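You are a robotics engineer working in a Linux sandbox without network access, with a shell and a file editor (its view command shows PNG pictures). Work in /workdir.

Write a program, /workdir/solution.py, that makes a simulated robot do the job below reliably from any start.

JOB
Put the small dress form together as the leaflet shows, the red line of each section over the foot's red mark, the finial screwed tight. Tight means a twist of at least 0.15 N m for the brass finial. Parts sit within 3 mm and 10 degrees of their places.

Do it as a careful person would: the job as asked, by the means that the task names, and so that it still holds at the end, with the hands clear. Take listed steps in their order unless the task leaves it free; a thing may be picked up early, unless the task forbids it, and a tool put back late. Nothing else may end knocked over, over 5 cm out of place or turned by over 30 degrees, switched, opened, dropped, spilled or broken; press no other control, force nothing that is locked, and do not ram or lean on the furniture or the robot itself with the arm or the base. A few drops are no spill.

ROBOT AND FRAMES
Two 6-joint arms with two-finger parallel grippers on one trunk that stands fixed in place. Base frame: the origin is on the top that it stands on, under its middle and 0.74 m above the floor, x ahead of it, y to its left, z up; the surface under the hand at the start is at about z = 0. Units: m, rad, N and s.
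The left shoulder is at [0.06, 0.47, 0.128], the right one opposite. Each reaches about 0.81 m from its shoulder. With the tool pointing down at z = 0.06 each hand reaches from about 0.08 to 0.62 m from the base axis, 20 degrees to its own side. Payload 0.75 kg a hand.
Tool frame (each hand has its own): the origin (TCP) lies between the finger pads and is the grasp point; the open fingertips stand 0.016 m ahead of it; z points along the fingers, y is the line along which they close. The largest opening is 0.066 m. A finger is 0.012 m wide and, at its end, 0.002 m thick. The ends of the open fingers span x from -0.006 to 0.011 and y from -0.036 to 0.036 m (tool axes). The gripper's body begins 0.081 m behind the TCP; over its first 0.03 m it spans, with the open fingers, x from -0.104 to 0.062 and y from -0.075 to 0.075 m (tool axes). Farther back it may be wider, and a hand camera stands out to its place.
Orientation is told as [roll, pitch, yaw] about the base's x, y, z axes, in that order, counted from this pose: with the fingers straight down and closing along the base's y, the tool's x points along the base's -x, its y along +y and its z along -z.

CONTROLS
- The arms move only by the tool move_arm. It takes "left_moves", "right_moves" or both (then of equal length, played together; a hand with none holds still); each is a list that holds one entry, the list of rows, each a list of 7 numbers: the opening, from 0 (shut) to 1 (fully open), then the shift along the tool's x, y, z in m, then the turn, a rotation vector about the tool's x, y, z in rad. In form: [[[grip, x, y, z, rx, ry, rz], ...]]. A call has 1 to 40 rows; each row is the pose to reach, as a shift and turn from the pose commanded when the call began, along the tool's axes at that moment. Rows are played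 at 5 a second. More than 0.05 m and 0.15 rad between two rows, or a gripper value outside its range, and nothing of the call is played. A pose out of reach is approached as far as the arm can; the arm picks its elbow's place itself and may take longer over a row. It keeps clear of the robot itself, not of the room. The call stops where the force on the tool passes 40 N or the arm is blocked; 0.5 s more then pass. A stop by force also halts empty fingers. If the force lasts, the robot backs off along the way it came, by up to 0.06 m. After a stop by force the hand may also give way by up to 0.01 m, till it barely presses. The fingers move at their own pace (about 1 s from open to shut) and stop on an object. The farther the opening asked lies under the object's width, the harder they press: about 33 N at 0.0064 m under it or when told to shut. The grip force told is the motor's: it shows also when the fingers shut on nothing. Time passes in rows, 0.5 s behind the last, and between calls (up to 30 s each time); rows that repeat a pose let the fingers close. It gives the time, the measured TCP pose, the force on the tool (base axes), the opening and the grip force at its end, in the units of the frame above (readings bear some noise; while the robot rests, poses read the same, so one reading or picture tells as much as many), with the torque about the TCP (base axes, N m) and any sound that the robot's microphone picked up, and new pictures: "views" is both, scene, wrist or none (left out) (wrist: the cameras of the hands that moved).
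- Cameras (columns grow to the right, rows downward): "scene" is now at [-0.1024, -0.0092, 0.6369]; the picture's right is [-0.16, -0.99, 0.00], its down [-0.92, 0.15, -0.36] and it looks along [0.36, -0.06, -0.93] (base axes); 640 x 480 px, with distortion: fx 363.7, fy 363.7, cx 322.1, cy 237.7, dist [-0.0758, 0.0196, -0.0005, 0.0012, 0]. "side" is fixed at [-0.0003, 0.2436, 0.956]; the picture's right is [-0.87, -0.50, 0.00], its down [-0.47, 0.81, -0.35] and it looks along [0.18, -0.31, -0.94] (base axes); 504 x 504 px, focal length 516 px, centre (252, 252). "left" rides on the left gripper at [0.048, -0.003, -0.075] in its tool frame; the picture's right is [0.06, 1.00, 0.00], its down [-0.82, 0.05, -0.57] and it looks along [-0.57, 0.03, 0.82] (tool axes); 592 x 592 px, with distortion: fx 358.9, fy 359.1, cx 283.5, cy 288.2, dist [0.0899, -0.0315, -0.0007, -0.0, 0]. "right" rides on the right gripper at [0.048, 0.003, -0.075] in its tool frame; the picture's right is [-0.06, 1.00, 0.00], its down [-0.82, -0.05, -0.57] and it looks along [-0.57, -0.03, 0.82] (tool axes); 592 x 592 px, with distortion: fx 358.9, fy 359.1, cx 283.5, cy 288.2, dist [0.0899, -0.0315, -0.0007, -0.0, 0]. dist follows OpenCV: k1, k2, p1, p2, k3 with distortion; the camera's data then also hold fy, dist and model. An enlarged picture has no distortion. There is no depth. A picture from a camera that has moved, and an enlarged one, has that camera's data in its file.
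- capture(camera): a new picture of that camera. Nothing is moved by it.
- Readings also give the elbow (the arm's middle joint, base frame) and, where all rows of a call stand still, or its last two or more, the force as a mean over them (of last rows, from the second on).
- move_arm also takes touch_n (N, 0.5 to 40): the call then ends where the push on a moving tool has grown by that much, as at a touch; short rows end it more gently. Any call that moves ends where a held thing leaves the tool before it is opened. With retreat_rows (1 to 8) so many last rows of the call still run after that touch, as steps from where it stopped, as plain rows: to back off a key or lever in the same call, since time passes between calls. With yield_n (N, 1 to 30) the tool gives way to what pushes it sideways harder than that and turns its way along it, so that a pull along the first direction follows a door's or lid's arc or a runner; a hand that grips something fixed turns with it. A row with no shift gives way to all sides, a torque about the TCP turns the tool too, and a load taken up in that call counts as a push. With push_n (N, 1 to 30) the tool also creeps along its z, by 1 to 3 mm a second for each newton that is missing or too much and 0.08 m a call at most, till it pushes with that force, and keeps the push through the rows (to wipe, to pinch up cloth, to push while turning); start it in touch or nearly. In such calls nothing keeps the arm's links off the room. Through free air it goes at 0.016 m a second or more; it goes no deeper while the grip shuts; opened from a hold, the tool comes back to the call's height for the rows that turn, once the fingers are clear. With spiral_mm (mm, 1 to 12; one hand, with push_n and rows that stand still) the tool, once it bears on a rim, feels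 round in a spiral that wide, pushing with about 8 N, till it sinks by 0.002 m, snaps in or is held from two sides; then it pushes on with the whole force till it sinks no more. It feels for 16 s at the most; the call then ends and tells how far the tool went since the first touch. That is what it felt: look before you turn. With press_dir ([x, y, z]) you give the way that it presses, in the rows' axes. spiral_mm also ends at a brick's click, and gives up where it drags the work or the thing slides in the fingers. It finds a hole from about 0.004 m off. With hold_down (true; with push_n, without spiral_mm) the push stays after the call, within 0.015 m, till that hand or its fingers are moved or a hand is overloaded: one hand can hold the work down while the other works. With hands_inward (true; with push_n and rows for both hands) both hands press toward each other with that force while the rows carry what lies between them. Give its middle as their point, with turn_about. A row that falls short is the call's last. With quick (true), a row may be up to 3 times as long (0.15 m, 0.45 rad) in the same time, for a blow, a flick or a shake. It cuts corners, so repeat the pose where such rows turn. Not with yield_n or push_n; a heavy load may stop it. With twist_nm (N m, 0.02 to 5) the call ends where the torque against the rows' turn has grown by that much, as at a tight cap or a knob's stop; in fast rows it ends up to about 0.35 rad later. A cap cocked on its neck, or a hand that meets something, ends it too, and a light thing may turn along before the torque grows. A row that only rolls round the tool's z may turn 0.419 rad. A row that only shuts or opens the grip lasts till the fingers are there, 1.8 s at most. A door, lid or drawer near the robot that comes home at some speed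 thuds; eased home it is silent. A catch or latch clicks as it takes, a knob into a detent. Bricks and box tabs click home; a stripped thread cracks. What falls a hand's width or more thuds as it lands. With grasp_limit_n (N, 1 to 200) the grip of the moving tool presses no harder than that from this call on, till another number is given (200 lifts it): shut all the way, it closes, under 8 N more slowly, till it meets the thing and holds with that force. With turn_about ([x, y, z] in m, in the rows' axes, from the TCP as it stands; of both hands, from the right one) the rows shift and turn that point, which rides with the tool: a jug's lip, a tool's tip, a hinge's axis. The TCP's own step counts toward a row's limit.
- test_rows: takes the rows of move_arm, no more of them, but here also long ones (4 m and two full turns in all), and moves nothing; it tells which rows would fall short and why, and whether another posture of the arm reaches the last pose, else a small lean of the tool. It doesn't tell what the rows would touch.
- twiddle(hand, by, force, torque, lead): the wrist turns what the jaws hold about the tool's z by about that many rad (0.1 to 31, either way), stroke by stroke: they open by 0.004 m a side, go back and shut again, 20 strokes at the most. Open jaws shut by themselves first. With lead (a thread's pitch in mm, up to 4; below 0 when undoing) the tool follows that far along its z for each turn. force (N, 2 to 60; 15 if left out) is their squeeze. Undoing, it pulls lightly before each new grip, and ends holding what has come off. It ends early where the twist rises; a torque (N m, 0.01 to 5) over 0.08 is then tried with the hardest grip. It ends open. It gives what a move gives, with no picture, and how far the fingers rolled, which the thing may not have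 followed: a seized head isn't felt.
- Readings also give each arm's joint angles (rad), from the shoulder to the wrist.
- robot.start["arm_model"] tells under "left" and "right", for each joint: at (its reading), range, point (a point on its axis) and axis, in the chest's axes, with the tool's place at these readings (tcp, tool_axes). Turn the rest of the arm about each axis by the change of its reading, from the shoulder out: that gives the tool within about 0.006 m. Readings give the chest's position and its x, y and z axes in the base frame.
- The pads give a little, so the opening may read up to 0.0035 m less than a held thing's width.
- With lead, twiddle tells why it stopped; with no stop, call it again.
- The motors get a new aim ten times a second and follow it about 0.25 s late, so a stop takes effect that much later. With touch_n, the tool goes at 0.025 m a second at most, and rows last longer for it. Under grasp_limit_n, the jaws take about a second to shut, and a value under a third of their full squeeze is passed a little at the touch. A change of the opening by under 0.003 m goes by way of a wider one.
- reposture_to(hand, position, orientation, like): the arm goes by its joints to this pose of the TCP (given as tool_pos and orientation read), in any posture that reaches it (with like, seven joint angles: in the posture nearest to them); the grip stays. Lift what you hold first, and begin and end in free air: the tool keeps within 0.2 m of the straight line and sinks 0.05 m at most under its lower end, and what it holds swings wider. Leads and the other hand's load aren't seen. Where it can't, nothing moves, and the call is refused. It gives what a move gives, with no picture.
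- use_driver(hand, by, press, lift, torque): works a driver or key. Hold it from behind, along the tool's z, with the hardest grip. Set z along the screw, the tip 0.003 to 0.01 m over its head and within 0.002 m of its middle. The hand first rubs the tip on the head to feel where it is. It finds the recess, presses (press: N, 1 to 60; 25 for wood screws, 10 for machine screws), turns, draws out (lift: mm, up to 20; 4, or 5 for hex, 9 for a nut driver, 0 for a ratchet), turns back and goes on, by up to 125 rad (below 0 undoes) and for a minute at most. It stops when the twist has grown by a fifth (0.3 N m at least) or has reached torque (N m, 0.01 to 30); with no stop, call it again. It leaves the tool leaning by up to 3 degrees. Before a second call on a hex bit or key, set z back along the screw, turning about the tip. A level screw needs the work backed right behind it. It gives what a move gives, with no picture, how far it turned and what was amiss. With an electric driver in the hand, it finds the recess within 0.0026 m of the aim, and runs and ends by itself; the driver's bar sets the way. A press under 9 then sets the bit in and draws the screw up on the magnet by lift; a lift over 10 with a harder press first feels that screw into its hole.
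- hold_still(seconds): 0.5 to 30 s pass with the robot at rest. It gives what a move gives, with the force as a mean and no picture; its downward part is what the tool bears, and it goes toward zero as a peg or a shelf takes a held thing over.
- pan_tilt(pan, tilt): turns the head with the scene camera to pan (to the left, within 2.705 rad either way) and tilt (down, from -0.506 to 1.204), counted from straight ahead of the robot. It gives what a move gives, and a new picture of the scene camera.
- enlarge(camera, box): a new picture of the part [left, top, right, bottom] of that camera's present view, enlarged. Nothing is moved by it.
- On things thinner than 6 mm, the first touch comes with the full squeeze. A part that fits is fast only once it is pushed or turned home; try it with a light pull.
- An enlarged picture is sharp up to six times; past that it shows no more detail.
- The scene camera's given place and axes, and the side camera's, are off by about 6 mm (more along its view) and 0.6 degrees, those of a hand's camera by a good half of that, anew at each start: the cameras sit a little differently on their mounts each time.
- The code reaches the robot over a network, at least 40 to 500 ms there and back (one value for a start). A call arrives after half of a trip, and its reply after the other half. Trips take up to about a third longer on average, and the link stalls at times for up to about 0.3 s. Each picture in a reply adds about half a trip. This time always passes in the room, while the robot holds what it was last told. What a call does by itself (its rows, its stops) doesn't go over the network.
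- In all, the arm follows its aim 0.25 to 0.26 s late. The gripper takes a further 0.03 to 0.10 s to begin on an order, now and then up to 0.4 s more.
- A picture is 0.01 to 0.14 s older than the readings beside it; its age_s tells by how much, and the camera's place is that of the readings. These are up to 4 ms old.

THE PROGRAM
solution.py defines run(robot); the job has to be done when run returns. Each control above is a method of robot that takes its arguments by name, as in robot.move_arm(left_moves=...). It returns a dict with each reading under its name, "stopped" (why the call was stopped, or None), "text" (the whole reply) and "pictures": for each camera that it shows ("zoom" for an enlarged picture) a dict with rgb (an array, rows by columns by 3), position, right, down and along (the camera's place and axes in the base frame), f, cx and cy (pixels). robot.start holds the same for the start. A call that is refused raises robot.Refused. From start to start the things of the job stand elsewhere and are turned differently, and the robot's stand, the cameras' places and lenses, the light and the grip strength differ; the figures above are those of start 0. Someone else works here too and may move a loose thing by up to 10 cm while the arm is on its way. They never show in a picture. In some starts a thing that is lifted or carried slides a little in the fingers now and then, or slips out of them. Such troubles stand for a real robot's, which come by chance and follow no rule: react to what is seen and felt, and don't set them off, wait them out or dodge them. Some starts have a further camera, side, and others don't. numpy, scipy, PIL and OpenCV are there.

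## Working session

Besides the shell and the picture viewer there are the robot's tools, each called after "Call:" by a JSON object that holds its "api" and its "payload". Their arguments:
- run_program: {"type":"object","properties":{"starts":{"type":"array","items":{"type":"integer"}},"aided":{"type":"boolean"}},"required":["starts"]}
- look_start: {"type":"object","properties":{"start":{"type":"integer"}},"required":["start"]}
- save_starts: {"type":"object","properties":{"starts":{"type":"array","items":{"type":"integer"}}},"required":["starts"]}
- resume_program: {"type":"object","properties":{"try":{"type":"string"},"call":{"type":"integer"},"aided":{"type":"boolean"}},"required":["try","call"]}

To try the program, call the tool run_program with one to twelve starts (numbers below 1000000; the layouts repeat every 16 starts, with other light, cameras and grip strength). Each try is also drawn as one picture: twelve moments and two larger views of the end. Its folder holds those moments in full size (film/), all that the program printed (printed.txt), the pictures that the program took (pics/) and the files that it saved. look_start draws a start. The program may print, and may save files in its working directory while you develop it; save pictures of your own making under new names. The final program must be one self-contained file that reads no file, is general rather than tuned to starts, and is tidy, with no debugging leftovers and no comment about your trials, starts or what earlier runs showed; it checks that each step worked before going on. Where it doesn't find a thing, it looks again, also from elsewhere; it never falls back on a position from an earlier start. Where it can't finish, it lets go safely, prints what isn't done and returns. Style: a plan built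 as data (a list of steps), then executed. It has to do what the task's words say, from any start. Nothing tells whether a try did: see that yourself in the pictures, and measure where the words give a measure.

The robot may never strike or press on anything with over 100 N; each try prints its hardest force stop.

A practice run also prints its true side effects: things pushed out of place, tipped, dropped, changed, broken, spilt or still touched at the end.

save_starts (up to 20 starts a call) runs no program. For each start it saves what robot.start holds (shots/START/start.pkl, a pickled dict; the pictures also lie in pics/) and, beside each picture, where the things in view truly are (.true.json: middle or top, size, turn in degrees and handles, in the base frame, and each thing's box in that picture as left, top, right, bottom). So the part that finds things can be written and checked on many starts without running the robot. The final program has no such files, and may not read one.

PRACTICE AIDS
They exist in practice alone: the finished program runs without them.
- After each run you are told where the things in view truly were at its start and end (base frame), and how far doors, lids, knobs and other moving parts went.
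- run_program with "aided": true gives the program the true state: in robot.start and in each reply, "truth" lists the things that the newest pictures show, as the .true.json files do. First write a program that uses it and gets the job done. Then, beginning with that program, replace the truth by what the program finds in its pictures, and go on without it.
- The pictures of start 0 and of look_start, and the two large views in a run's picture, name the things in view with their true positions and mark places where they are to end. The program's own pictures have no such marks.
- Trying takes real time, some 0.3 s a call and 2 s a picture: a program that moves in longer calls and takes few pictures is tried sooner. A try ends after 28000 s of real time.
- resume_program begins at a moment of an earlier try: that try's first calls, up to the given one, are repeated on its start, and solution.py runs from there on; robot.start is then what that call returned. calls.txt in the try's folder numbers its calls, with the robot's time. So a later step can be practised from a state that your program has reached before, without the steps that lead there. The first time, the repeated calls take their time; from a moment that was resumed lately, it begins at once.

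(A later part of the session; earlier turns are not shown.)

```bash
cd /workdir && ls -la . src exp && cat build.sh && wc -l src/*.py && cat src/a_head.py src/b_shapes.py src/bb_belief.py
```

```text
.:
total 60
drwxr-xr-x 10 agent agent 4096 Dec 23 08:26 .
drwxr-xr-x 22 root  root  4096 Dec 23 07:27 ..
-rwxr-xr-x  1 agent agent   37 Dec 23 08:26 build.sh
drwxr-xr-x  2 agent agent 4096 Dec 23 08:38 exp
drwxr-xr-x  2 agent agent 4096 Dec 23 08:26 old
drwxr-xr-x  2 agent agent 4096 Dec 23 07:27 pics
drwxr-xr-x 13 agent agent 4096 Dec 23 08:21 runs
drwxr-xr-x 18 agent agent 4096 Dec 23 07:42 shots
-rw-r--r--  1 agent agent 6171 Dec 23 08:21 solution.py
drwxr-xr-x  2 agent agent 4096 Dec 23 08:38 src
drwxr-xr-x  3 agent agent 4096 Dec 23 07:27 start0
drwxr-xr-x  2 agent agent 4096 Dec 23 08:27 tmp
-rw-r--r--  1 agent agent  620 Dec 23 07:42 tools_m.py

exp:
total 84
drwxr-xr-x  2 agent agent 4096 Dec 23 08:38 .
drwxr-xr-x 10 agent agent 4096 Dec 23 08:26 ..
-rw-r--r--  1 agent agent 1561 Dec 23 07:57 an.py
-rw-r--r--  1 agent agent 4296 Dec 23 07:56 base.py
-rw-r--r--  1 agent agent  927 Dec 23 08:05 cal1.py
-rw-r--r--  1 agent agent 3902 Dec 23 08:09 cal2.py
-rw-r--r--  1 agent agent 1243 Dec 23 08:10 cal3.py
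-rw-r--r--  1 agent agent 2346 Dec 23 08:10 cal4.py
-rw-r--r--  1 agent agent 1929 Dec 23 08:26 dev.py
-rw-r--r--  1 agent agent 1012 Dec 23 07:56 e1.py
-rw-r--r--  1 agent agent 3328 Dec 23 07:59 e2.py
-rw-r--r--  1 agent agent 1580 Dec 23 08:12 e3.py
-rw-r--r--  1 agent agent 1875 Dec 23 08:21 e4.py
-rw-r--r--  1 agent agent 2658 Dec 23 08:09 shapes0.py
-rw-r--r--  1 agent agent  984 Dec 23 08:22 t1.py
-rw-r--r--  1 agent agent  641 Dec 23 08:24 t2.py
-rw-r--r--  1 agent agent 1805 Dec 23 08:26 t3.py
-rw-r--r--  1 agent agent 1374 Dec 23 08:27 t4.py
-rw-r--r--  1 agent agent 1291 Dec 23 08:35 t5.py
-rw-r--r--  1 agent agent  853 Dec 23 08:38 t6.py

src:
total 64
drwxr-xr-x  2 agent agent  4096 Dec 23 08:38 .
drwxr-xr-x 10 agent agent  4096 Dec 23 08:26 ..
-rw-r--r--  1 agent agent  2633 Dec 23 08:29 a_head.py
-rw-r--r--  1 agent agent  8599 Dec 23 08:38 b_shapes.py
-rw-r--r--  1 agent agent  4003 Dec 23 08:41 bb_belief.py
-rw-r--r--  1 agent agent  4367 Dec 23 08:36 c_things.py
-rw-r--r--  1 agent agent 11148 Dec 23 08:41 e_fit.py
-rw-r--r--  1 agent agent  5803 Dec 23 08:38 f_find.py
-rw-r--r--  1 agent agent  4873 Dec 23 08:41 g_arm.py
#!/bin/sh
cat src/*.py > solution.py
  111 src/a_head.py
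  156 src/b_shapes.py
   91 src/bb_belief.py
   82 src/c_things.py
  209 src/e_fit.py
  107 src/f_find.py
  106 src/g_arm.py
  862 total
"""Assembles the small dress form as its leaflet shows."""
import itertools
from dataclasses import dataclass
from functools import cached_property

import cv2
import numpy as np
from scipy.interpolate import PchipInterpolator
from scipy.spatial import cKDTree
from scipy.spatial.transform import Rotation

MM = 0.001
DEG = np.pi / 180
UP = np.array([0.0, 0.0, 1.0])


# ---------------------------------------------------------------- geometry

def turn(vector):
    return cv2.Rodrigues(np.asarray(vector, float))[0]


def turn_of(R):
    return Rotation.from_matrix(R).as_rotvec()


def about_x(angle):
    c, s = np.cos(angle), np.sin(angle)
    return np.array([[1, 0, 0], [0, c, -s], [0, s, c]])


def about_y(angle):
    c, s = np.cos(angle), np.sin(angle)
    return np.array([[c, 0, s], [0, 1, 0], [-s, 0, c]])


def about_z(angle):
    c, s = np.cos(angle), np.sin(angle)
    return np.array([[c, -s, 0], [s, c, 0], [0, 0, 1]])


def pose(R=None, p=(0, 0, 0)):
    T = np.eye(4)
    if R is not None:
        T[:3, :3] = R
    T[:3, 3] = p
    return T


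def inverse(T):
    return pose(T[:3, :3].T, -T[:3, :3].T @ T[:3, 3])


def apply(T, points):
    return np.asarray(points) @ T[:3, :3].T + T[:3, 3]


def shifted(T, shift):
    return pose(T[:3, :3], T[:3, 3] + shift)


def nudged(T, twist):
    """T after a shift and a turn about its own origin, both in base axes."""
    return pose(turn(twist[3:]) @ T[:3, :3], T[:3, 3] + twist[:3])


def twist_between(A, B):
    return np.r_[B[:3, 3] - A[:3, 3], turn_of(B[:3, :3] @ A[:3, :3].T)]


def norm(v):
    return np.linalg.norm(v, axis=-1)


def unit(v):
    v = np.asarray(v, float)
    return v / np.maximum(norm(v), 1e-12)[..., None]


def wrap(angle, period=2 * np.pi):
    return (angle + period / 2) % period - period / 2


def heading(v):
    return np.arctan2(v[1], v[0])


def level(angle):
    return np.array([np.cos(angle), np.sin(angle), 0.0])


def angle_between(a, b):
    return np.arccos(np.clip(unit(a) @ unit(b), -1, 1))


def swing(a, b):
    """The smallest rotation that takes direction a to direction b."""
    return turn(unit(np.cross(a, b)) * angle_between(a, b))


def lever(reach):
    """Carries a twist about one point over to a point that lies so far from it."""
    L = np.eye(6)
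    L[:3, 3:] = np.cross(reach, np.eye(3))
    return L


def scatter(T, shift, tilt, about):
    """The covariance of T's twist, if it may shift along and turn about the axes of another pose."""
    G = lever(T[:3, 3] - about[:3, 3]) @ np.kron(np.eye(2), about[:3, :3])
    return G * np.r_[np.broadcast_to(shift, 3), np.broadcast_to(tilt, 3)] ** 2 @ G.T


# ---------------------------------------------------------------- shapes

def thinned(points, spacing):
    points = points.reshape(-1, 3)
    return points[np.unique(np.round(points / spacing), axis=0, return_index=True)[1]]


class Lathe:
    """A round or oval solid. Rings in mm: z, half width, then half depths to the front (-y) and the back."""

    def __init__(self, rings, sharp=(), power=2.0):
        rings = np.array([(list(r) + [r[1]] * 2)[:4] for r in rings], float) * MM
        breaks = sorted({0, len(rings) - 1, *sharp})
        self.power, self.skins, profile = power, [], []
        angles = np.linspace(0, 2 * np.pi, 96, endpoint=False)
        for first, last in zip(breaks, breaks[1:]):
            part = rings[first:last + 1]
            along = np.r_[0, np.cumsum(norm(np.diff(part[:, :2], axis=0)))]
            dense = PchipInterpolator(along, part)(np.linspace(0, along[-1], int(along[-1] / MM) + 3))
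            points = self.surface(dense, angles)
            around = np.roll(points, -1, 1) - np.roll(points, 1, 1)
            self.skins.append((points, unit(np.cross(around, np.gradient(points, axis=0))), unit(around)))
            profile.append(dense)
        self.profile = np.vstack(profile)
        below = [np.tile(-UP, (len(angles), 1))] + [skin[1][-1] for skin in self.skins]
        above = [skin[1][0] for skin in self.skins] + [np.tile(UP, (len(angles), 1))]
        rims = [(skin[0][0], skin[2][0]) for skin in self.skins] + [(self.skins[-1][0][-1], self.skins[-1][2][-1])]
        self.edges = np.vstack([np.stack([*rim, a, b], 1) for rim, a, b in zip(rims, below, above)])
        wide = self.profile.max(0)
        self.box = np.array([[-wide[1], -wide[2], rings[0, 0]], [wide[1], wide[3], rings[-1, 0]]])

    def surface(self, rings, angles):
        c, s = np.cos(angles), np.sin(angles)
        scale = (abs(c) ** self.power + abs(s) ** self.power) ** (-1 / self.power)
        x, y = rings[:, 1:2] * c * scale, np.where(s < 0, rings[:, 2:3], rings[:, 3:4]) * s * scale
        return np.stack([x, y, rings[:, :1] + 0 * x], -1)

    def depth(self, X):
        """About how deep points lie inside; negative outside."""
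        x, y, z = np.moveaxis(X, -1, 0)
        wide, front, back = (np.interp(z, self.profile[:, 0], self.profile[:, k]) for k in (1, 2, 3))
        deep = np.where(y < 0, front, back)
        radius = (abs(x / wide) ** self.power + abs(y / deep) ** self.power) ** (1 / self.power)
        return np.minimum((1 - radius) * deep, np.minimum(z - self.box[0, 2], self.box[1, 2] - z))

    def outline(self, eye):
        """Points where the smooth sides turn away from the eye, and the outline's direction there."""
        found = []
        for points, normals, _ in self.skins:
            facing = np.sum(normals * (eye - points), -1)
            for axis in (0, 1):
                beside = np.roll(facing, -1, axis)
                cross = facing * beside < 0
                if axis == 0:
                    cross[-1] = False
                t = (facing[cross] / (facing[cross] - beside[cross]))[:, None]
                X, N = (a[cross] * (1 - t) + np.roll(a, -1, axis)[cross] * t for a in (points, normals))
                found.append(np.stack([X, unit(np.cross(N, eye - X)), N, N], 1))
        return np.vstack(found)

    def cloud(self, spacing):
        """Points on the convex hull."""
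        z, sizes = self.profile[:, 0], self.profile[:, 1:]
        heights = np.linspace(z[0], z[-1], int(np.ptp(z) / MM) + 2)
        t = (heights[:, None, None] - z[:, None]) / (z - z[:, None] + 1e-12)
        chords = sizes[:, None] + t[..., None] * (sizes - sizes[:, None])
        hull = np.c_[heights, np.where((abs(t - 0.5) < 0.501)[..., None], chords, 0).max((1, 2))]
        ends = [hull[k] * [1, s, s, s] for k in (0, -1) for s in np.arange(0, 1, MM / hull[k, 1])]
        return thinned(self.surface(np.vstack([hull, ends]), np.arange(0, 2 * np.pi, 0.02)), spacing)


class Prism:
    """A solid of rectangular rings in mm: z and a half width, or z, x0, x1, y0, y1."""

    def __init__(self, rings, hollow=False):
        self.rings = np.array([r if len(r) == 5 else (r[0], -r[1], r[1], -r[1], r[1]) for r in rings], float) * MM
        corners = np.array([[(x0, y0, z), (x1, y0, z), (x1, y1, z), (x0, y1, z)] for z, x0, x1, y0, y1 in self.rings])
        around = np.roll(corners, -1, 1) - corners
        sides = unit(np.cross(around[:-1], np.diff(corners, axis=0))) * (-1 if hollow else 1)
        faces = np.concatenate([np.tile(-UP, (1, 4, 1)), sides, np.tile(UP, (1, 4, 1))])
        lines = [(corners[i, k], around[i, k], faces[i, k], faces[i + 1, k])
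                 for i in range(len(corners)) for k in range(4)]
        if not hollow:
            lines += [(corners[i, k], corners[i + 1, k] - corners[i, k], sides[i, k - 1], sides[i, k])
                      for i in range(len(sides)) for k in range(4)]
        self.edges = np.array([(start + run * (j + 0.5) / n, unit(run), a, b) for start, run, a, b in lines
                               for n in [int(np.clip(norm(run) / MM, 1, 150))] for j in range(n)])
        self.corners, self.box = corners, np.array([corners.min((0, 1)), corners.max((0, 1))])

    def side_depth(self, X):
        x, y, z = np.moveaxis(X, -1, 0)
        x0, x1, y0, y1 = (np.interp(z, self.rings[:, 0], self.rings[:, k]) for k in (1, 2, 3, 4))
        return np.minimum(np.minimum(x - x0, x1 - x), np.minimum(y - y0, y1 - y))

    def depth(self, X):
        return np.minimum(self.side_depth(X), np.minimum(X[..., 2] - self.box[0, 2], self.box[1, 2] - X[..., 2]))

    def outline(self, eye):
        return np.zeros((0, 4, 3))

    def cloud(self, spacing):
        """Points on the faces."""
        c = self.corners
        sides = [(c[i, k - 1], c[i, k], c[i + 1, k], c[i + 1, k - 1]) for i in range(len(c) - 1) for k in range(4)]
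        points = []
        for a, b, d, e in [c[0], c[-1], *sides]:
            u = np.linspace(0, 1, int(max(norm(b - a), norm(d - e)) / spacing) + 2)[:, None, None]
            v = np.linspace(0, 1, int(norm(e - a) / spacing) + 2)[:, None]
            points.append(((a + u * (b - a)) * (1 - v) + (e + u * (d - e)) * v).reshape(-1, 3))
        return thinned(np.vstack(points), spacing / 2)


class Shape:
    """Solids with perhaps a square hole along z and a red line down the front of the first solid."""

    def __init__(self, solids, hole=None, red=0.0, spacing=2.5 * MM):
        self.solids, self.hole, self.red = solids, hole, np.zeros((0, 4, 3))
        edges = [s.edges for s in solids] + ([hole.edges] if hole else [])
        if red:
            angles = -np.pi / 2 + np.array([-red, 0, red])
            band = solids[0].surface(solids[0].profile, angles)
            run = unit(np.gradient(band, axis=0))
            normal = unit(np.cross([1, 0, 0], run[:, 1]))
            left, self.red, right = (np.stack([band[:, k], run[:, k], normal, normal], 1) for k in range(3))
            edges += [left, right]
        self.edges = np.vstack(edges)
        self.box = np.array([np.min([s.box[0] for s in solids], 0), np.max([s.box[1] for s in solids], 0)])
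        self.middle = self.box.mean(0)
        self.corners = np.array(list(itertools.product(*self.box.T)))
        self.height = self.box[1, 2]
        self.cloud = np.vstack([s.cloud(spacing) for s in solids])

    def facing(self, eye):
        """The edges and outlines that face the eye: rows of point, direction and the normals of both faces."""
        toward = unit(eye - self.edges[:, 0])
        front = np.sum(self.edges[:, 2:] * toward[:, None], -1).max(1) > 0.05
        return np.vstack([self.edges[front]] + [s.outline(eye) for s in self.solids])

    def hides(self, X, eye, margin):
        """Which of the points lie behind this shape, grown by the margin, as seen from the eye."""
        hidden = np.zeros(len(X), bool)
        ray = eye - X + 1e-9
        steps = np.linspace(0.1, 1, 18) ** 2
        for solid in self.solids:
            ends = (solid.box + [[-margin], [margin]] - X[:, None]) / ray[:, None]
            near, far = np.maximum(ends.min(1).max(1), 0), np.minimum(ends.max(1).min(1), 1)
            rows = np.flatnonzero((far > near) & ~hidden)
            if len(rows):
                P = X[rows, None] + ray[rows, None] * (near[rows, None] + (far - near)[rows, None] * steps)[..., None]
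                depth = solid.depth(P)
                if self.hole and margin < 0:
                    depth = np.minimum(depth, -self.hole.side_depth(P))
                hidden[rows] = depth.max(1) > -margin
        return hidden


# ---------------------------------------------------------------- what is believed of all poses

class Frame:
    """A pose that rides on its parent's. Its unknowns are a twist in its own axes."""
    size = 6

    def __init__(self, local, parent=None):
        self.local, self.parent = local, parent

    @property
    def T(self):
        return self.local if self.parent is None else self.parent.T @ self.local

    def slopes(self):
        return np.kron(np.eye(2), self.T[:3, :3])

    def nudge(self, step):
        self.local = self.local @ pose(turn(step[3:]), step[:3])


class Belief:
    """A Kalman filter over the errors of the arms and cameras and the poses of the things."""

    def __init__(self):
        self.slots, self.P = {}, np.zeros((0, 0))

    def add(self, frame, spreads=0.0):
        self.slots[frame] = slice(len(self.P), len(self.P) + frame.size)
        self.P = np.pad(self.P, (0, frame.size))
        self.P[self.slots[frame], self.slots[frame]] = np.eye(frame.size) * np.square(spreads)
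        return frame

    def slopes(self, frame, seen_from=None):
        """How the frame's twist, or its twist relative to another frame, changes with the unknowns."""
        J, origin = np.zeros((6, len(self.P))), frame.T[:3, 3]
        for link, sign in ((frame, 1), (seen_from, -1)):
            while link:
                J[:, self.slots[link]] += sign * lever(origin - link.T[:3, 3]) @ link.slopes()
                link = link.parent
        return J

    def covariance(self, frame, seen_from=None):
        J = self.slopes(frame, seen_from)
        return J @ self.P @ J.T

    def doubt(self, frame, seen_from, point):
        """The largest spread, in m, of a point of the frame relative to the other frame."""
        L = lever(frame.T[:3, :3] @ point)[:3]
        return np.sqrt(np.linalg.eigvalsh(L @ self.covariance(frame, seen_from) @ L.T)[-1])

    def loosen(self, frame, shift, tilt, about):
        own = frame.slopes()
        self.P[self.slots[frame], self.slots[frame]] += own.T @ scatter(frame.T, shift, tilt, about) @ own

    def fade(self, frame, kept):
        self.P[self.slots[frame]] *= kept
        self.P[:, self.slots[frame]] *= kept

    def put(self, frame, T, parent=None):
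        """Forgets what was known of the frame, and sets its pose."""
        self.fade(frame, 0)
        frame.parent, frame.local = parent, T if parent is None else inverse(parent.T) @ T

    def attach(self, frame, parent):
        """Lets the frame ride on another parent from now on."""
        F, T = np.eye(len(self.P)), frame.T
        F[self.slots[frame]] = frame.slopes().T @ self.slopes(frame, parent)
        self.P = F @ self.P @ F.T
        frame.parent, frame.local = parent, T if parent is None else inverse(parent.T) @ T

    def fuse(self, frame, seen_from, T, weight, pull=0.0):
        """Takes in that the frame lies at T, or a pull away, were the other frame right. The weight may be singular."""
        relative = T if seen_from is None else inverse(seen_from.T) @ T
        moved = np.zeros(len(self.P))
        for _ in range(3):
            J = self.slopes(frame, seen_from)
            gain = self.P @ J.T @ np.linalg.inv(np.eye(6) + weight @ J @ self.P @ J.T)
            miss = twist_between(frame.T, relative if seen_from is None else seen_from.T @ relative)
            step = gain @ (weight @ (miss + J @ moved) + pull) - moved
            for link, slot in self.slots.items():
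                link.nudge(step[slot])
            moved += step
        self.P = self.P - gain @ weight @ J @ self.P
        self.P = (self.P + self.P.T) / 2

    def pin(self, frame, seen_from, T, shift, tilt, about):
        """Takes in that the frame lies at T, to within these spreads along and about the axes of another pose."""
        G = np.linalg.inv(lever(frame.T[:3, 3] - about[:3, 3]) @ np.kron(np.eye(2), about[:3, :3]))
        self.fuse(frame, seen_from, T, G.T / np.r_[np.broadcast_to(shift, 3), np.broadcast_to(tilt, 3)] ** 2 @ G)
```

```bash
cd /workdir && cat src/c_things.py src/e_fit.py
```

```text
# ---------------------------------------------------------------- the things on the table
# Each has z up its axis from its underside, and its front (the red line) toward -y.

def bored(rings, sharp=(), power=2.0, red=0.0, floor=None):
    top = rings[-1][0]
    mouth = [(0, 7.9), (1.5, 6.4)] if floor is None else [(floor, 6.4)]
    return Shape([Lathe(rings, sharp, power)], Prism([*mouth, (top - 1.5, 6.4), (top, 7.9)], hollow=True), red)


SHAPES = {
    "foot": bored([(0, 57.7), (7.8, 58), (12, 55.1), (15.7, 38.1), (21.6, 21.8), (25.9, 17.9), (40, 18)],
                  sharp=(1, 2, 5), red=0.1, floor=12),
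    "pole": Shape([Prism([(0, 4.5), (3, 6), (258.2, 6), (261.8, 3.1)]), Lathe([(30, 17), (34, 17)]),
                   Lathe([(261.8, 2.9), (272.3, 2.9)])]),
    "column": bored([(0, 16), (3.8, 16), (7, 12.5), (12, 14.2), (18, 14.8), (24, 14.3), (29, 12.2), (32, 16), (36, 16)],
                    sharp=(1, 2, 6, 7)),
    "hip": bored([(0, 43.1, 26.7, 28.1), (9.9, 43.2, 26.5, 28.8), (19.8, 43.2, 26.5, 29), (29.7, 42, 26.2, 25.4),
                  (39.5, 39.4, 25.5, 23.3), (50, 35.1, 24.1, 23.6)], power=2.34, red=0.09),
    "waist": bored([(0, 35.1, 24.1, 23.5), (8.9, 31.6, 22.7, 19.8), (18.8, 29.6, 21.9, 19.9), (29.7, 31, 22.6, 20.7),
                    (42, 34.1, 24.9, 22.1)], power=2.34, red=0.09),
    "bust": bored([(0, 34.1, 24.9, 22), (9.9, 36, 29.1, 22.6), (21.8, 37.4, 32, 23.4), (33.6, 39, 30.3, 23.6),
                   (44.5, 41.5, 25.3, 22.7), (52.4, 45.1, 21, 19.7), (57.4, 44.4, 18.5, 18.2), (62.3, 39.5, 16.5, 16.7),
                   (66.3, 31.6, 15.3, 15.6), (71, 16.9, 14, 14.6)], power=2.34, red=0.09),
    "neck": bored([(0, 13.5), (10, 12.6), (20, 13.6)]),
    "plate": bored([(0, 15), (0.8, 15.9), (8, 16), (9, 15)], sharp=(1, 2)),
    "finial": Shape([Lathe([(0, 9.7), (3, 10), (5.3, 8.1), (9, 11.4), (13, 13.4), (17, 13.1), (20, 13.2), (23, 10.3),
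                            (26, 6), (30.4, 2.3)], sharp=(1, 2))]),
    "section board": Shape([Prism([(0.3, -95, 95, -135, 135), (7.8, -95, 95, -135, 135)])], spacing=4 * MM),
    "pole board": Shape([Prism([(0.3, -85, 85, -145, 145), (7.8, -85, 85, -145, 145)])], spacing=4 * MM),
    "leaflet": Shape([Prism([(0, -210, 210, -95, -94), (265, -210, 210, 52, 53)])], spacing=8 * MM),
}
RESTS = Shape([Prism([(z + end, -20, 20, -20, -6) for end in (-6, 6)]) for z in (78.5, 214.5)])  # in the pole's frame

# Brightness, redness and yellowness as logarithms relative to the table's: lowest and highest.
COLOURS = {
    "black": ((-2.0, -0.14, -0.13), (-0.35, 0.04, 0.05)),
    "wood": ((-0.4, 0.12, 0.18), (0.5, 0.25, 0.34)),
    "canvas": ((-0.55, -0.01, 0.065), (0.45, 0.09, 0.17)),
    "dark wood": ((-1.2, 0.14, 0.06), (-0.3, 0.45, 0.33)),
    "brass": ((-1.0, 0.13, 0.38), (0.4, 0.4, 1.5)),
    "red": ((-1.2, 0.5, -0.2), (0.3, 2.0, 0.3)),
    "paper": ((0.25, -0.06, -0.14), (1.2, 0.06, 0.06)),
    "steel": ((-0.7, -0.08, -0.1), (0.8, 0.05, 0.04)),
}


@dataclass
class Looks:
    """The colour that marks a thing and all that it shows, the tilts it can rest in and its turns to try (degrees)."""
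    mark: str
    colours: tuple
    tilts: tuple
    turns: range


BOARD = Looks("wood", ("wood", "canvas"), (0,), range(0, 180, 2))
SECTION = Looks("canvas", ("canvas", "wood", "red", "black"), (0, 90, -90, 180), range(0, 360, 18))
TURNED_WOOD = Looks("dark wood", ("dark wood", "black"), (0, 90), range(0, 180, 18))
LOOKS = {
    "foot": Looks("black", ("black", "red"), (0,), range(0, 360, 10)),
    "pole": Looks("brass", ("steel", "brass"), (90,), range(0, 360, 2)),
    "bust": SECTION, "hip": SECTION, "waist": SECTION, "plate": TURNED_WOOD, "column": TURNED_WOOD,
    "finial": Looks("brass", ("brass",), (0, 76, 139), range(0, 360, 24)),
    "neck": Looks("canvas", ("canvas", "wood", "black"), (0, 90), range(0, 180, 18)),
    "section board": BOARD, "pole board": BOARD,
    "leaflet": Looks("paper", ("paper",), (0,), range(-150, -30, 3)),
}
FLAT = ("foot", "section board", "pole board", "leaflet")
TABLE = np.array([[-0.07, -0.55], [0.66, 0.55]])


class Thing(Frame):
    def __init__(self, name):
        super().__init__(np.eye(4))
        self.name, self.shape, self.looks = name, SHAPES[name], LOOKS[name]
        self.found = self.front_known = False

    @property
    def middle(self):
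        return apply(self.T, self.shape.middle)


# ---------------------------------------------------------------- fitting shapes to pictures

def told_pose(picture):
    u, _, vt = np.linalg.svd(np.array([picture["right"], picture["down"], picture["along"]]).T)
    return pose(u @ vt, picture["position"])


def undistorted(picture):
    rgb = np.ascontiguousarray(picture["rgb"])
    if "dist" not in picture:
        return rgb
    lens, pinhole = (np.array([[picture["f"], 0, picture["cx"] - 0.5], [0, picture[fy], picture["cy"] - 0.5], [0, 0, 1]])
                     for fy in ("fy", "f"))
    maps = cv2.initUndistortRectifyMap(lens, np.array(picture["dist"]), None, pinhole, rgb.shape[1::-1], cv2.CV_32FC1)
    return cv2.remap(rgb, *maps, cv2.INTER_CUBIC, borderMode=cv2.BORDER_REPLICATE)


def stitched(tiles):
    """One picture from enlarged ones of a camera that stood still."""
    f = tiles[0]["f"]
    ends = np.array([(np.array([[0, 0], t["rgb"].shape[1::-1]]) - [t["cx"], t["cy"]]) * f / t["f"] for t in tiles])
    centre, size = -ends[:, 0].min(0) - 8, (np.ptp(ends, axis=(0, 1)) - 16).astype(int)
    rgb = np.zeros((size[1], size[0], 3), np.uint8)
    for border in (cv2.BORDER_REPLICATE, cv2.BORDER_TRANSPARENT):
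        for tile in tiles:
            scale = f / tile["f"]
            warp = np.c_[np.eye(2) * scale, centre - 0.5 - scale * (np.array([tile["cx"], tile["cy"]]) - 0.5)]
            cv2.warpAffine(np.ascontiguousarray(tile["rgb"]), warp, tuple(size.tolist()), rgb, cv2.INTER_LINEAR, border)
    return dict(tiles[0], rgb=rgb, cx=centre[0], cy=centre[1])


@dataclass
class Sighting:
    """A pose fitted to a picture, the edges' weight and pull on it, and the share of the points that lie on edges."""
    T: np.ndarray
    weight: np.ndarray
    pull: np.ndarray
    share: float
    count: int


class View:
    """A picture and the frame of the camera that took it."""

    def __init__(self, picture, camera):
        self.camera, self.f, self.rgb = camera, picture["f"], undistorted(picture)
        self.centre = np.array([picture["cx"], picture["cy"]]) - 0.5
        self.size = np.array(self.rgb.shape[1::-1])
        r, g, b = np.moveaxis(np.log(cv2.GaussianBlur(self.rgb.astype(np.float32), (0, 0), 0.7) + 25), -1, 0)
        self.tones = np.dstack([(r + g + b) / 3, (r - g) * 1.5, (g - b) * 1.2])
        self.grain = 1.5 * np.median(norm(np.diff(self.tones[::4], axis=1))) + 0.002
        self.maps = {}

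    @property
    def eye(self):
        return self.camera.T[:3, 3]

    def scale(self, X):
        """Pixels to the metre at this point."""
        return self.f / max(apply(inverse(self.camera.T), X)[2], 0.02)

    def project(self, X):
        Y = apply(inverse(self.camera.T), X)
        return self.f * Y[..., :2] / np.maximum(Y[..., 2:], 1e-3) + self.centre

    def ray(self, pixel):
        flat = (np.asarray(pixel) - self.centre) / self.f
        return unit(np.concatenate([flat, np.ones_like(flat[..., :1])], -1) @ self.camera.T[:3, :3].T)

    def at_height(self, pixel, z):
        ray = self.ray(pixel)
        return self.eye + ray * (z - self.eye[2]) / ray[..., 2:]

    def inside(self, pixels, border=3):
        return np.all((pixels > border) & (pixels < self.size - 1 - border), -1)

    def sample(self, image, pixels):
        at = pixels.astype(np.float32).reshape(len(pixels), -1, 2)
        values = cv2.remap(image, at, None, cv2.INTER_LINEAR, borderMode=cv2.BORDER_REPLICATE)
        return values.reshape(pixels.shape[:-1] + image.shape[2:])

    @cached_property
    def shades(self):
        r, g, b = np.moveaxis(np.log(cv2.GaussianBlur(self.rgb.astype(np.float32), (0, 0), 1) + 8), -1, 0)
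        shades = np.dstack([(r + g + b) / 3, r - g, g - b])
        some = shades[::6, ::6].reshape(-1, 3)
        grey = (norm(some[:, 1:] - [0, 0.05]) < 0.14) & (some[:, 0] > 4.3)
        return shades - (np.median(some[grey], 0) if grey.sum() > 100 else np.float32([4.8, 0, 0.05]))

    def colour(self, pixels, *names):
        """How far, from 0 to 1, the picture shows one of these colours there."""
        shades = self.sample(self.shades, pixels)
        within = [np.minimum(shades - COLOURS[name][0], COLOURS[name][1] - shades) / [0.15, 0.04, 0.04] for name in names]
        return np.clip(0.7 + np.min(within, -1), 0, 1).max(0) * self.inside(pixels, 0)

    def trace(self, shape, T, hiders=(), spacing=5):
        """Points and directions, in the shape's frame, of its edges that this picture should show."""
        rows = shape.facing(apply(inverse(T), self.eye))
        X = apply(T, rows[:, 0])
        pixels = self.project(X)
        along = self.project(X + rows[:, 1] @ T[:3, :3].T * MM) - pixels
        shown = np.flatnonzero(self.inside(pixels) & (norm(along) * norm(X - self.eye) > 0.15 * self.f * MM))
        shown = shown[in_sight(X[shown], self.eye, [(shape, T, -0.12 * MM), *hiders])]
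        cells = (pixels[shown] // spacing) @ [3, 30000] + np.arctan2(*along[shown].T) % np.pi // (np.pi / 3)
        return rows[shown[np.unique(cells, return_index=True)[1]], :2]

    def lay(self, T, trace):
        """The traced points in the base frame and in the picture, and their normals in the picture."""
        X = apply(T, trace[:, 0])
        pixels = self.project(X)
        along = unit(self.project(X + trace[:, 1] @ T[:3, :3].T * 1e-4) - pixels)
        return X, pixels, along[:, ::-1] * [1, -1]

    def edges_across(self, pixels, normals, reach):
        """The offsets and the clearness of the edges that cross each normal."""
        steps = np.arange(-reach - 2, reach + 3)
        aside = normals[:, ::-1] * [1, -1]
        places = pixels[:, None] + normals[:, None] * steps[:, None]
        strips = np.array([self.sample(self.tones, places + k * aside[:, None]) for k in (-2, 0, 2)])
        across = norm(np.gradient(strips.mean(0), axis=1))
        lengthwise = norm(strips[2] - strips[0]) / 4
        before, here, after = across[:, :-2], across[:, 1:-1], across[:, 2:]
        peak = (here > before) & (here >= after) & (here > 2 * lengthwise[:, 1:-1]) & self.inside(places[:, 1:-1], 1)
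        offsets = steps[1:-1] + 0.5 * (before - after) / np.minimum(before - 2 * here + after, -1e-9)
        strength = np.maximum(here - self.grain, 0)
        return np.where(peak, offsets, 0), peak * strength / (strength + 2.5 * self.grain)

    def line_maps(self, cell):
        """For eight directions, how clearly an edge of it passes through or beside each cell of the picture."""
        if cell not in self.maps:
            gx, gy = (cv2.Sobel(self.tones, cv2.CV_32F, *k, scale=1 / 8) for k in ((1, 0), (0, 1)))
            double = np.sum(gx * gx - gy * gy, -1) + 2j * np.sum(gx * gy, -1)
            strength = np.maximum(np.sqrt(abs(double)) - 1.5 * self.grain, 0)
            strength, angle = strength / (strength + 3 * self.grain), np.angle(double)
            square = np.ones((cell, cell), np.uint8)
            maps = [cv2.dilate((strength * np.clip(3 * np.cos(angle - k * np.pi / 4) - 1.8, 0, 1)).astype(np.float32),
                               square)[cell // 2::cell, cell // 2::cell] for k in range(8)]
            self.maps[cell] = [np.pad(cv2.GaussianBlur(m, (0, 0), 0.6), 60) for m in maps]
        return self.maps[cell]

    def colour_map(self, cell, names):
        if (cell, names) not in self.maps:
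            pixels = np.dstack(np.meshgrid(*(np.arange(cell // 2, size, cell) for size in self.size)))
            self.maps[cell, names] = np.pad(self.colour(pixels, *names).astype(np.float32), 60)
        return self.maps[cell, names]

    def slide(self, T, trace, reach, coarseness=0.9 * MM, patches=()):
        """The pose, shifted across the view by up to the reach, that lays the most points on edges, and its score.

        Patches of pixels, colours and a weight add to the score where they come to lie on those colours.
        """
        X, pixels, normals = self.lay(T, trace[::len(trace) // 200 + 1])
        middle = X.mean(0)
        cell = int(np.clip(round(self.scale(middle) * coarseness), 2, 6))
        n = int(np.clip(reach * self.scale(middle) / cell, 1, 59))

        def gathered(maps, pixels):
            spots = (np.clip(pixels + 0.5, 0, self.size - 1) // cell).astype(int) + 60
            return sum(m[y - n:y + n + 1, x - n:x + n + 1] for m, (x, y) in zip(maps, spots)) / len(spots)

        kinds = np.round(np.arctan2(normals[:, 1], normals[:, 0]) * 8 / np.pi).astype(int) % 8
        score = gathered([self.line_maps(cell)[k] for k in kinds], pixels)
        for patch, names, weight in patches:
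            score += weight * gathered(itertools.repeat(self.colour_map(cell, names)), patch)
        gy, gx = np.mgrid[-n:n + 1, -n:n + 1]
        best = np.argmax(score * (1 - 0.1 * (gx ** 2 + gy ** 2) / n ** 2))
        ray = self.ray(self.project(middle) + cell * np.array([gx.flat[best], gy.flat[best]]))
        return shifted(T, self.eye + ray * norm(middle - self.eye) - middle), score.flat[best]

    def edge_terms(self, T, trace, spread):
        """The weight of the twist that would bring the traced points onto their likeliest edges, and its pull."""
        X, pixels, normals = self.lay(T, trace)
        offsets, clearness = self.edges_across(pixels, normals, int(2.5 * spread) + 1)
        likely = clearness * np.exp(-0.5 * (offsets / spread) ** 2)
        misses, trust = offsets[np.arange(len(X)), likely.argmax(1)], likely.max(1) ** 2 / (likely.sum(1) + 0.05)
        R = self.camera.T[:3, :3]
        Y = (X - self.eye) @ R
        slope = np.c_[normals, -np.sum(normals * Y[:, :2], 1) / Y[:, 2]] * self.f / Y[:, 2:] @ R.T
        J = np.c_[slope, np.cross(X - T[:3, 3], slope)]
        noise = 0.4 + 0.15 * spread ** 2 + (0.15 * MM * self.f / Y[:, 2]) ** 2
        weighted = J.T * trust / noise * min(1, 60 / len(X))
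        return weighted @ J, weighted @ misses

    def fit(self, shape, T, prior, covariance, hiders=(), spreads=(8, 5, 3, 2, 1.3, 1.3)):
        """Moves the shape from T till its edges lie on the picture's, held toward a prior pose."""
        for round_, spread in enumerate(spreads):
            if round_ % 2 == 0:
                trace = self.trace(shape, T, hiders)
            if len(trace) < 8:
                return Sighting(T, np.zeros((6, 6)), np.zeros(6), 0.0, 0)
            for _ in range(2):
                weight, pull = self.edge_terms(T, trace, spread)
                step = np.linalg.solve(np.eye(6) + covariance @ weight, covariance @ pull + twist_between(T, prior))
                T, pull = nudged(T, step), pull - weight @ step
        X, pixels, normals = self.lay(T, trace)
        offsets, clearness = self.edges_across(pixels, normals, 3)
        near = abs(offsets) < 0.8 + 0.2 * MM * self.scale(X.mean(0))
        return Sighting(T, weight, pull, float(np.minimum(2 * clearness * near, 1).max(1).mean()), len(trace))


def in_sight(X, eye, hiders):
    """Which points none of the hiders (shape, pose, margin) hides from the eye."""
    clear = np.ones(len(X), bool)
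    for shape, T, margin in hiders:
        local = inverse(T)
        clear[clear] = ~shape.hides(apply(local, X[clear]), apply(local, eye), margin)
    return clear
```

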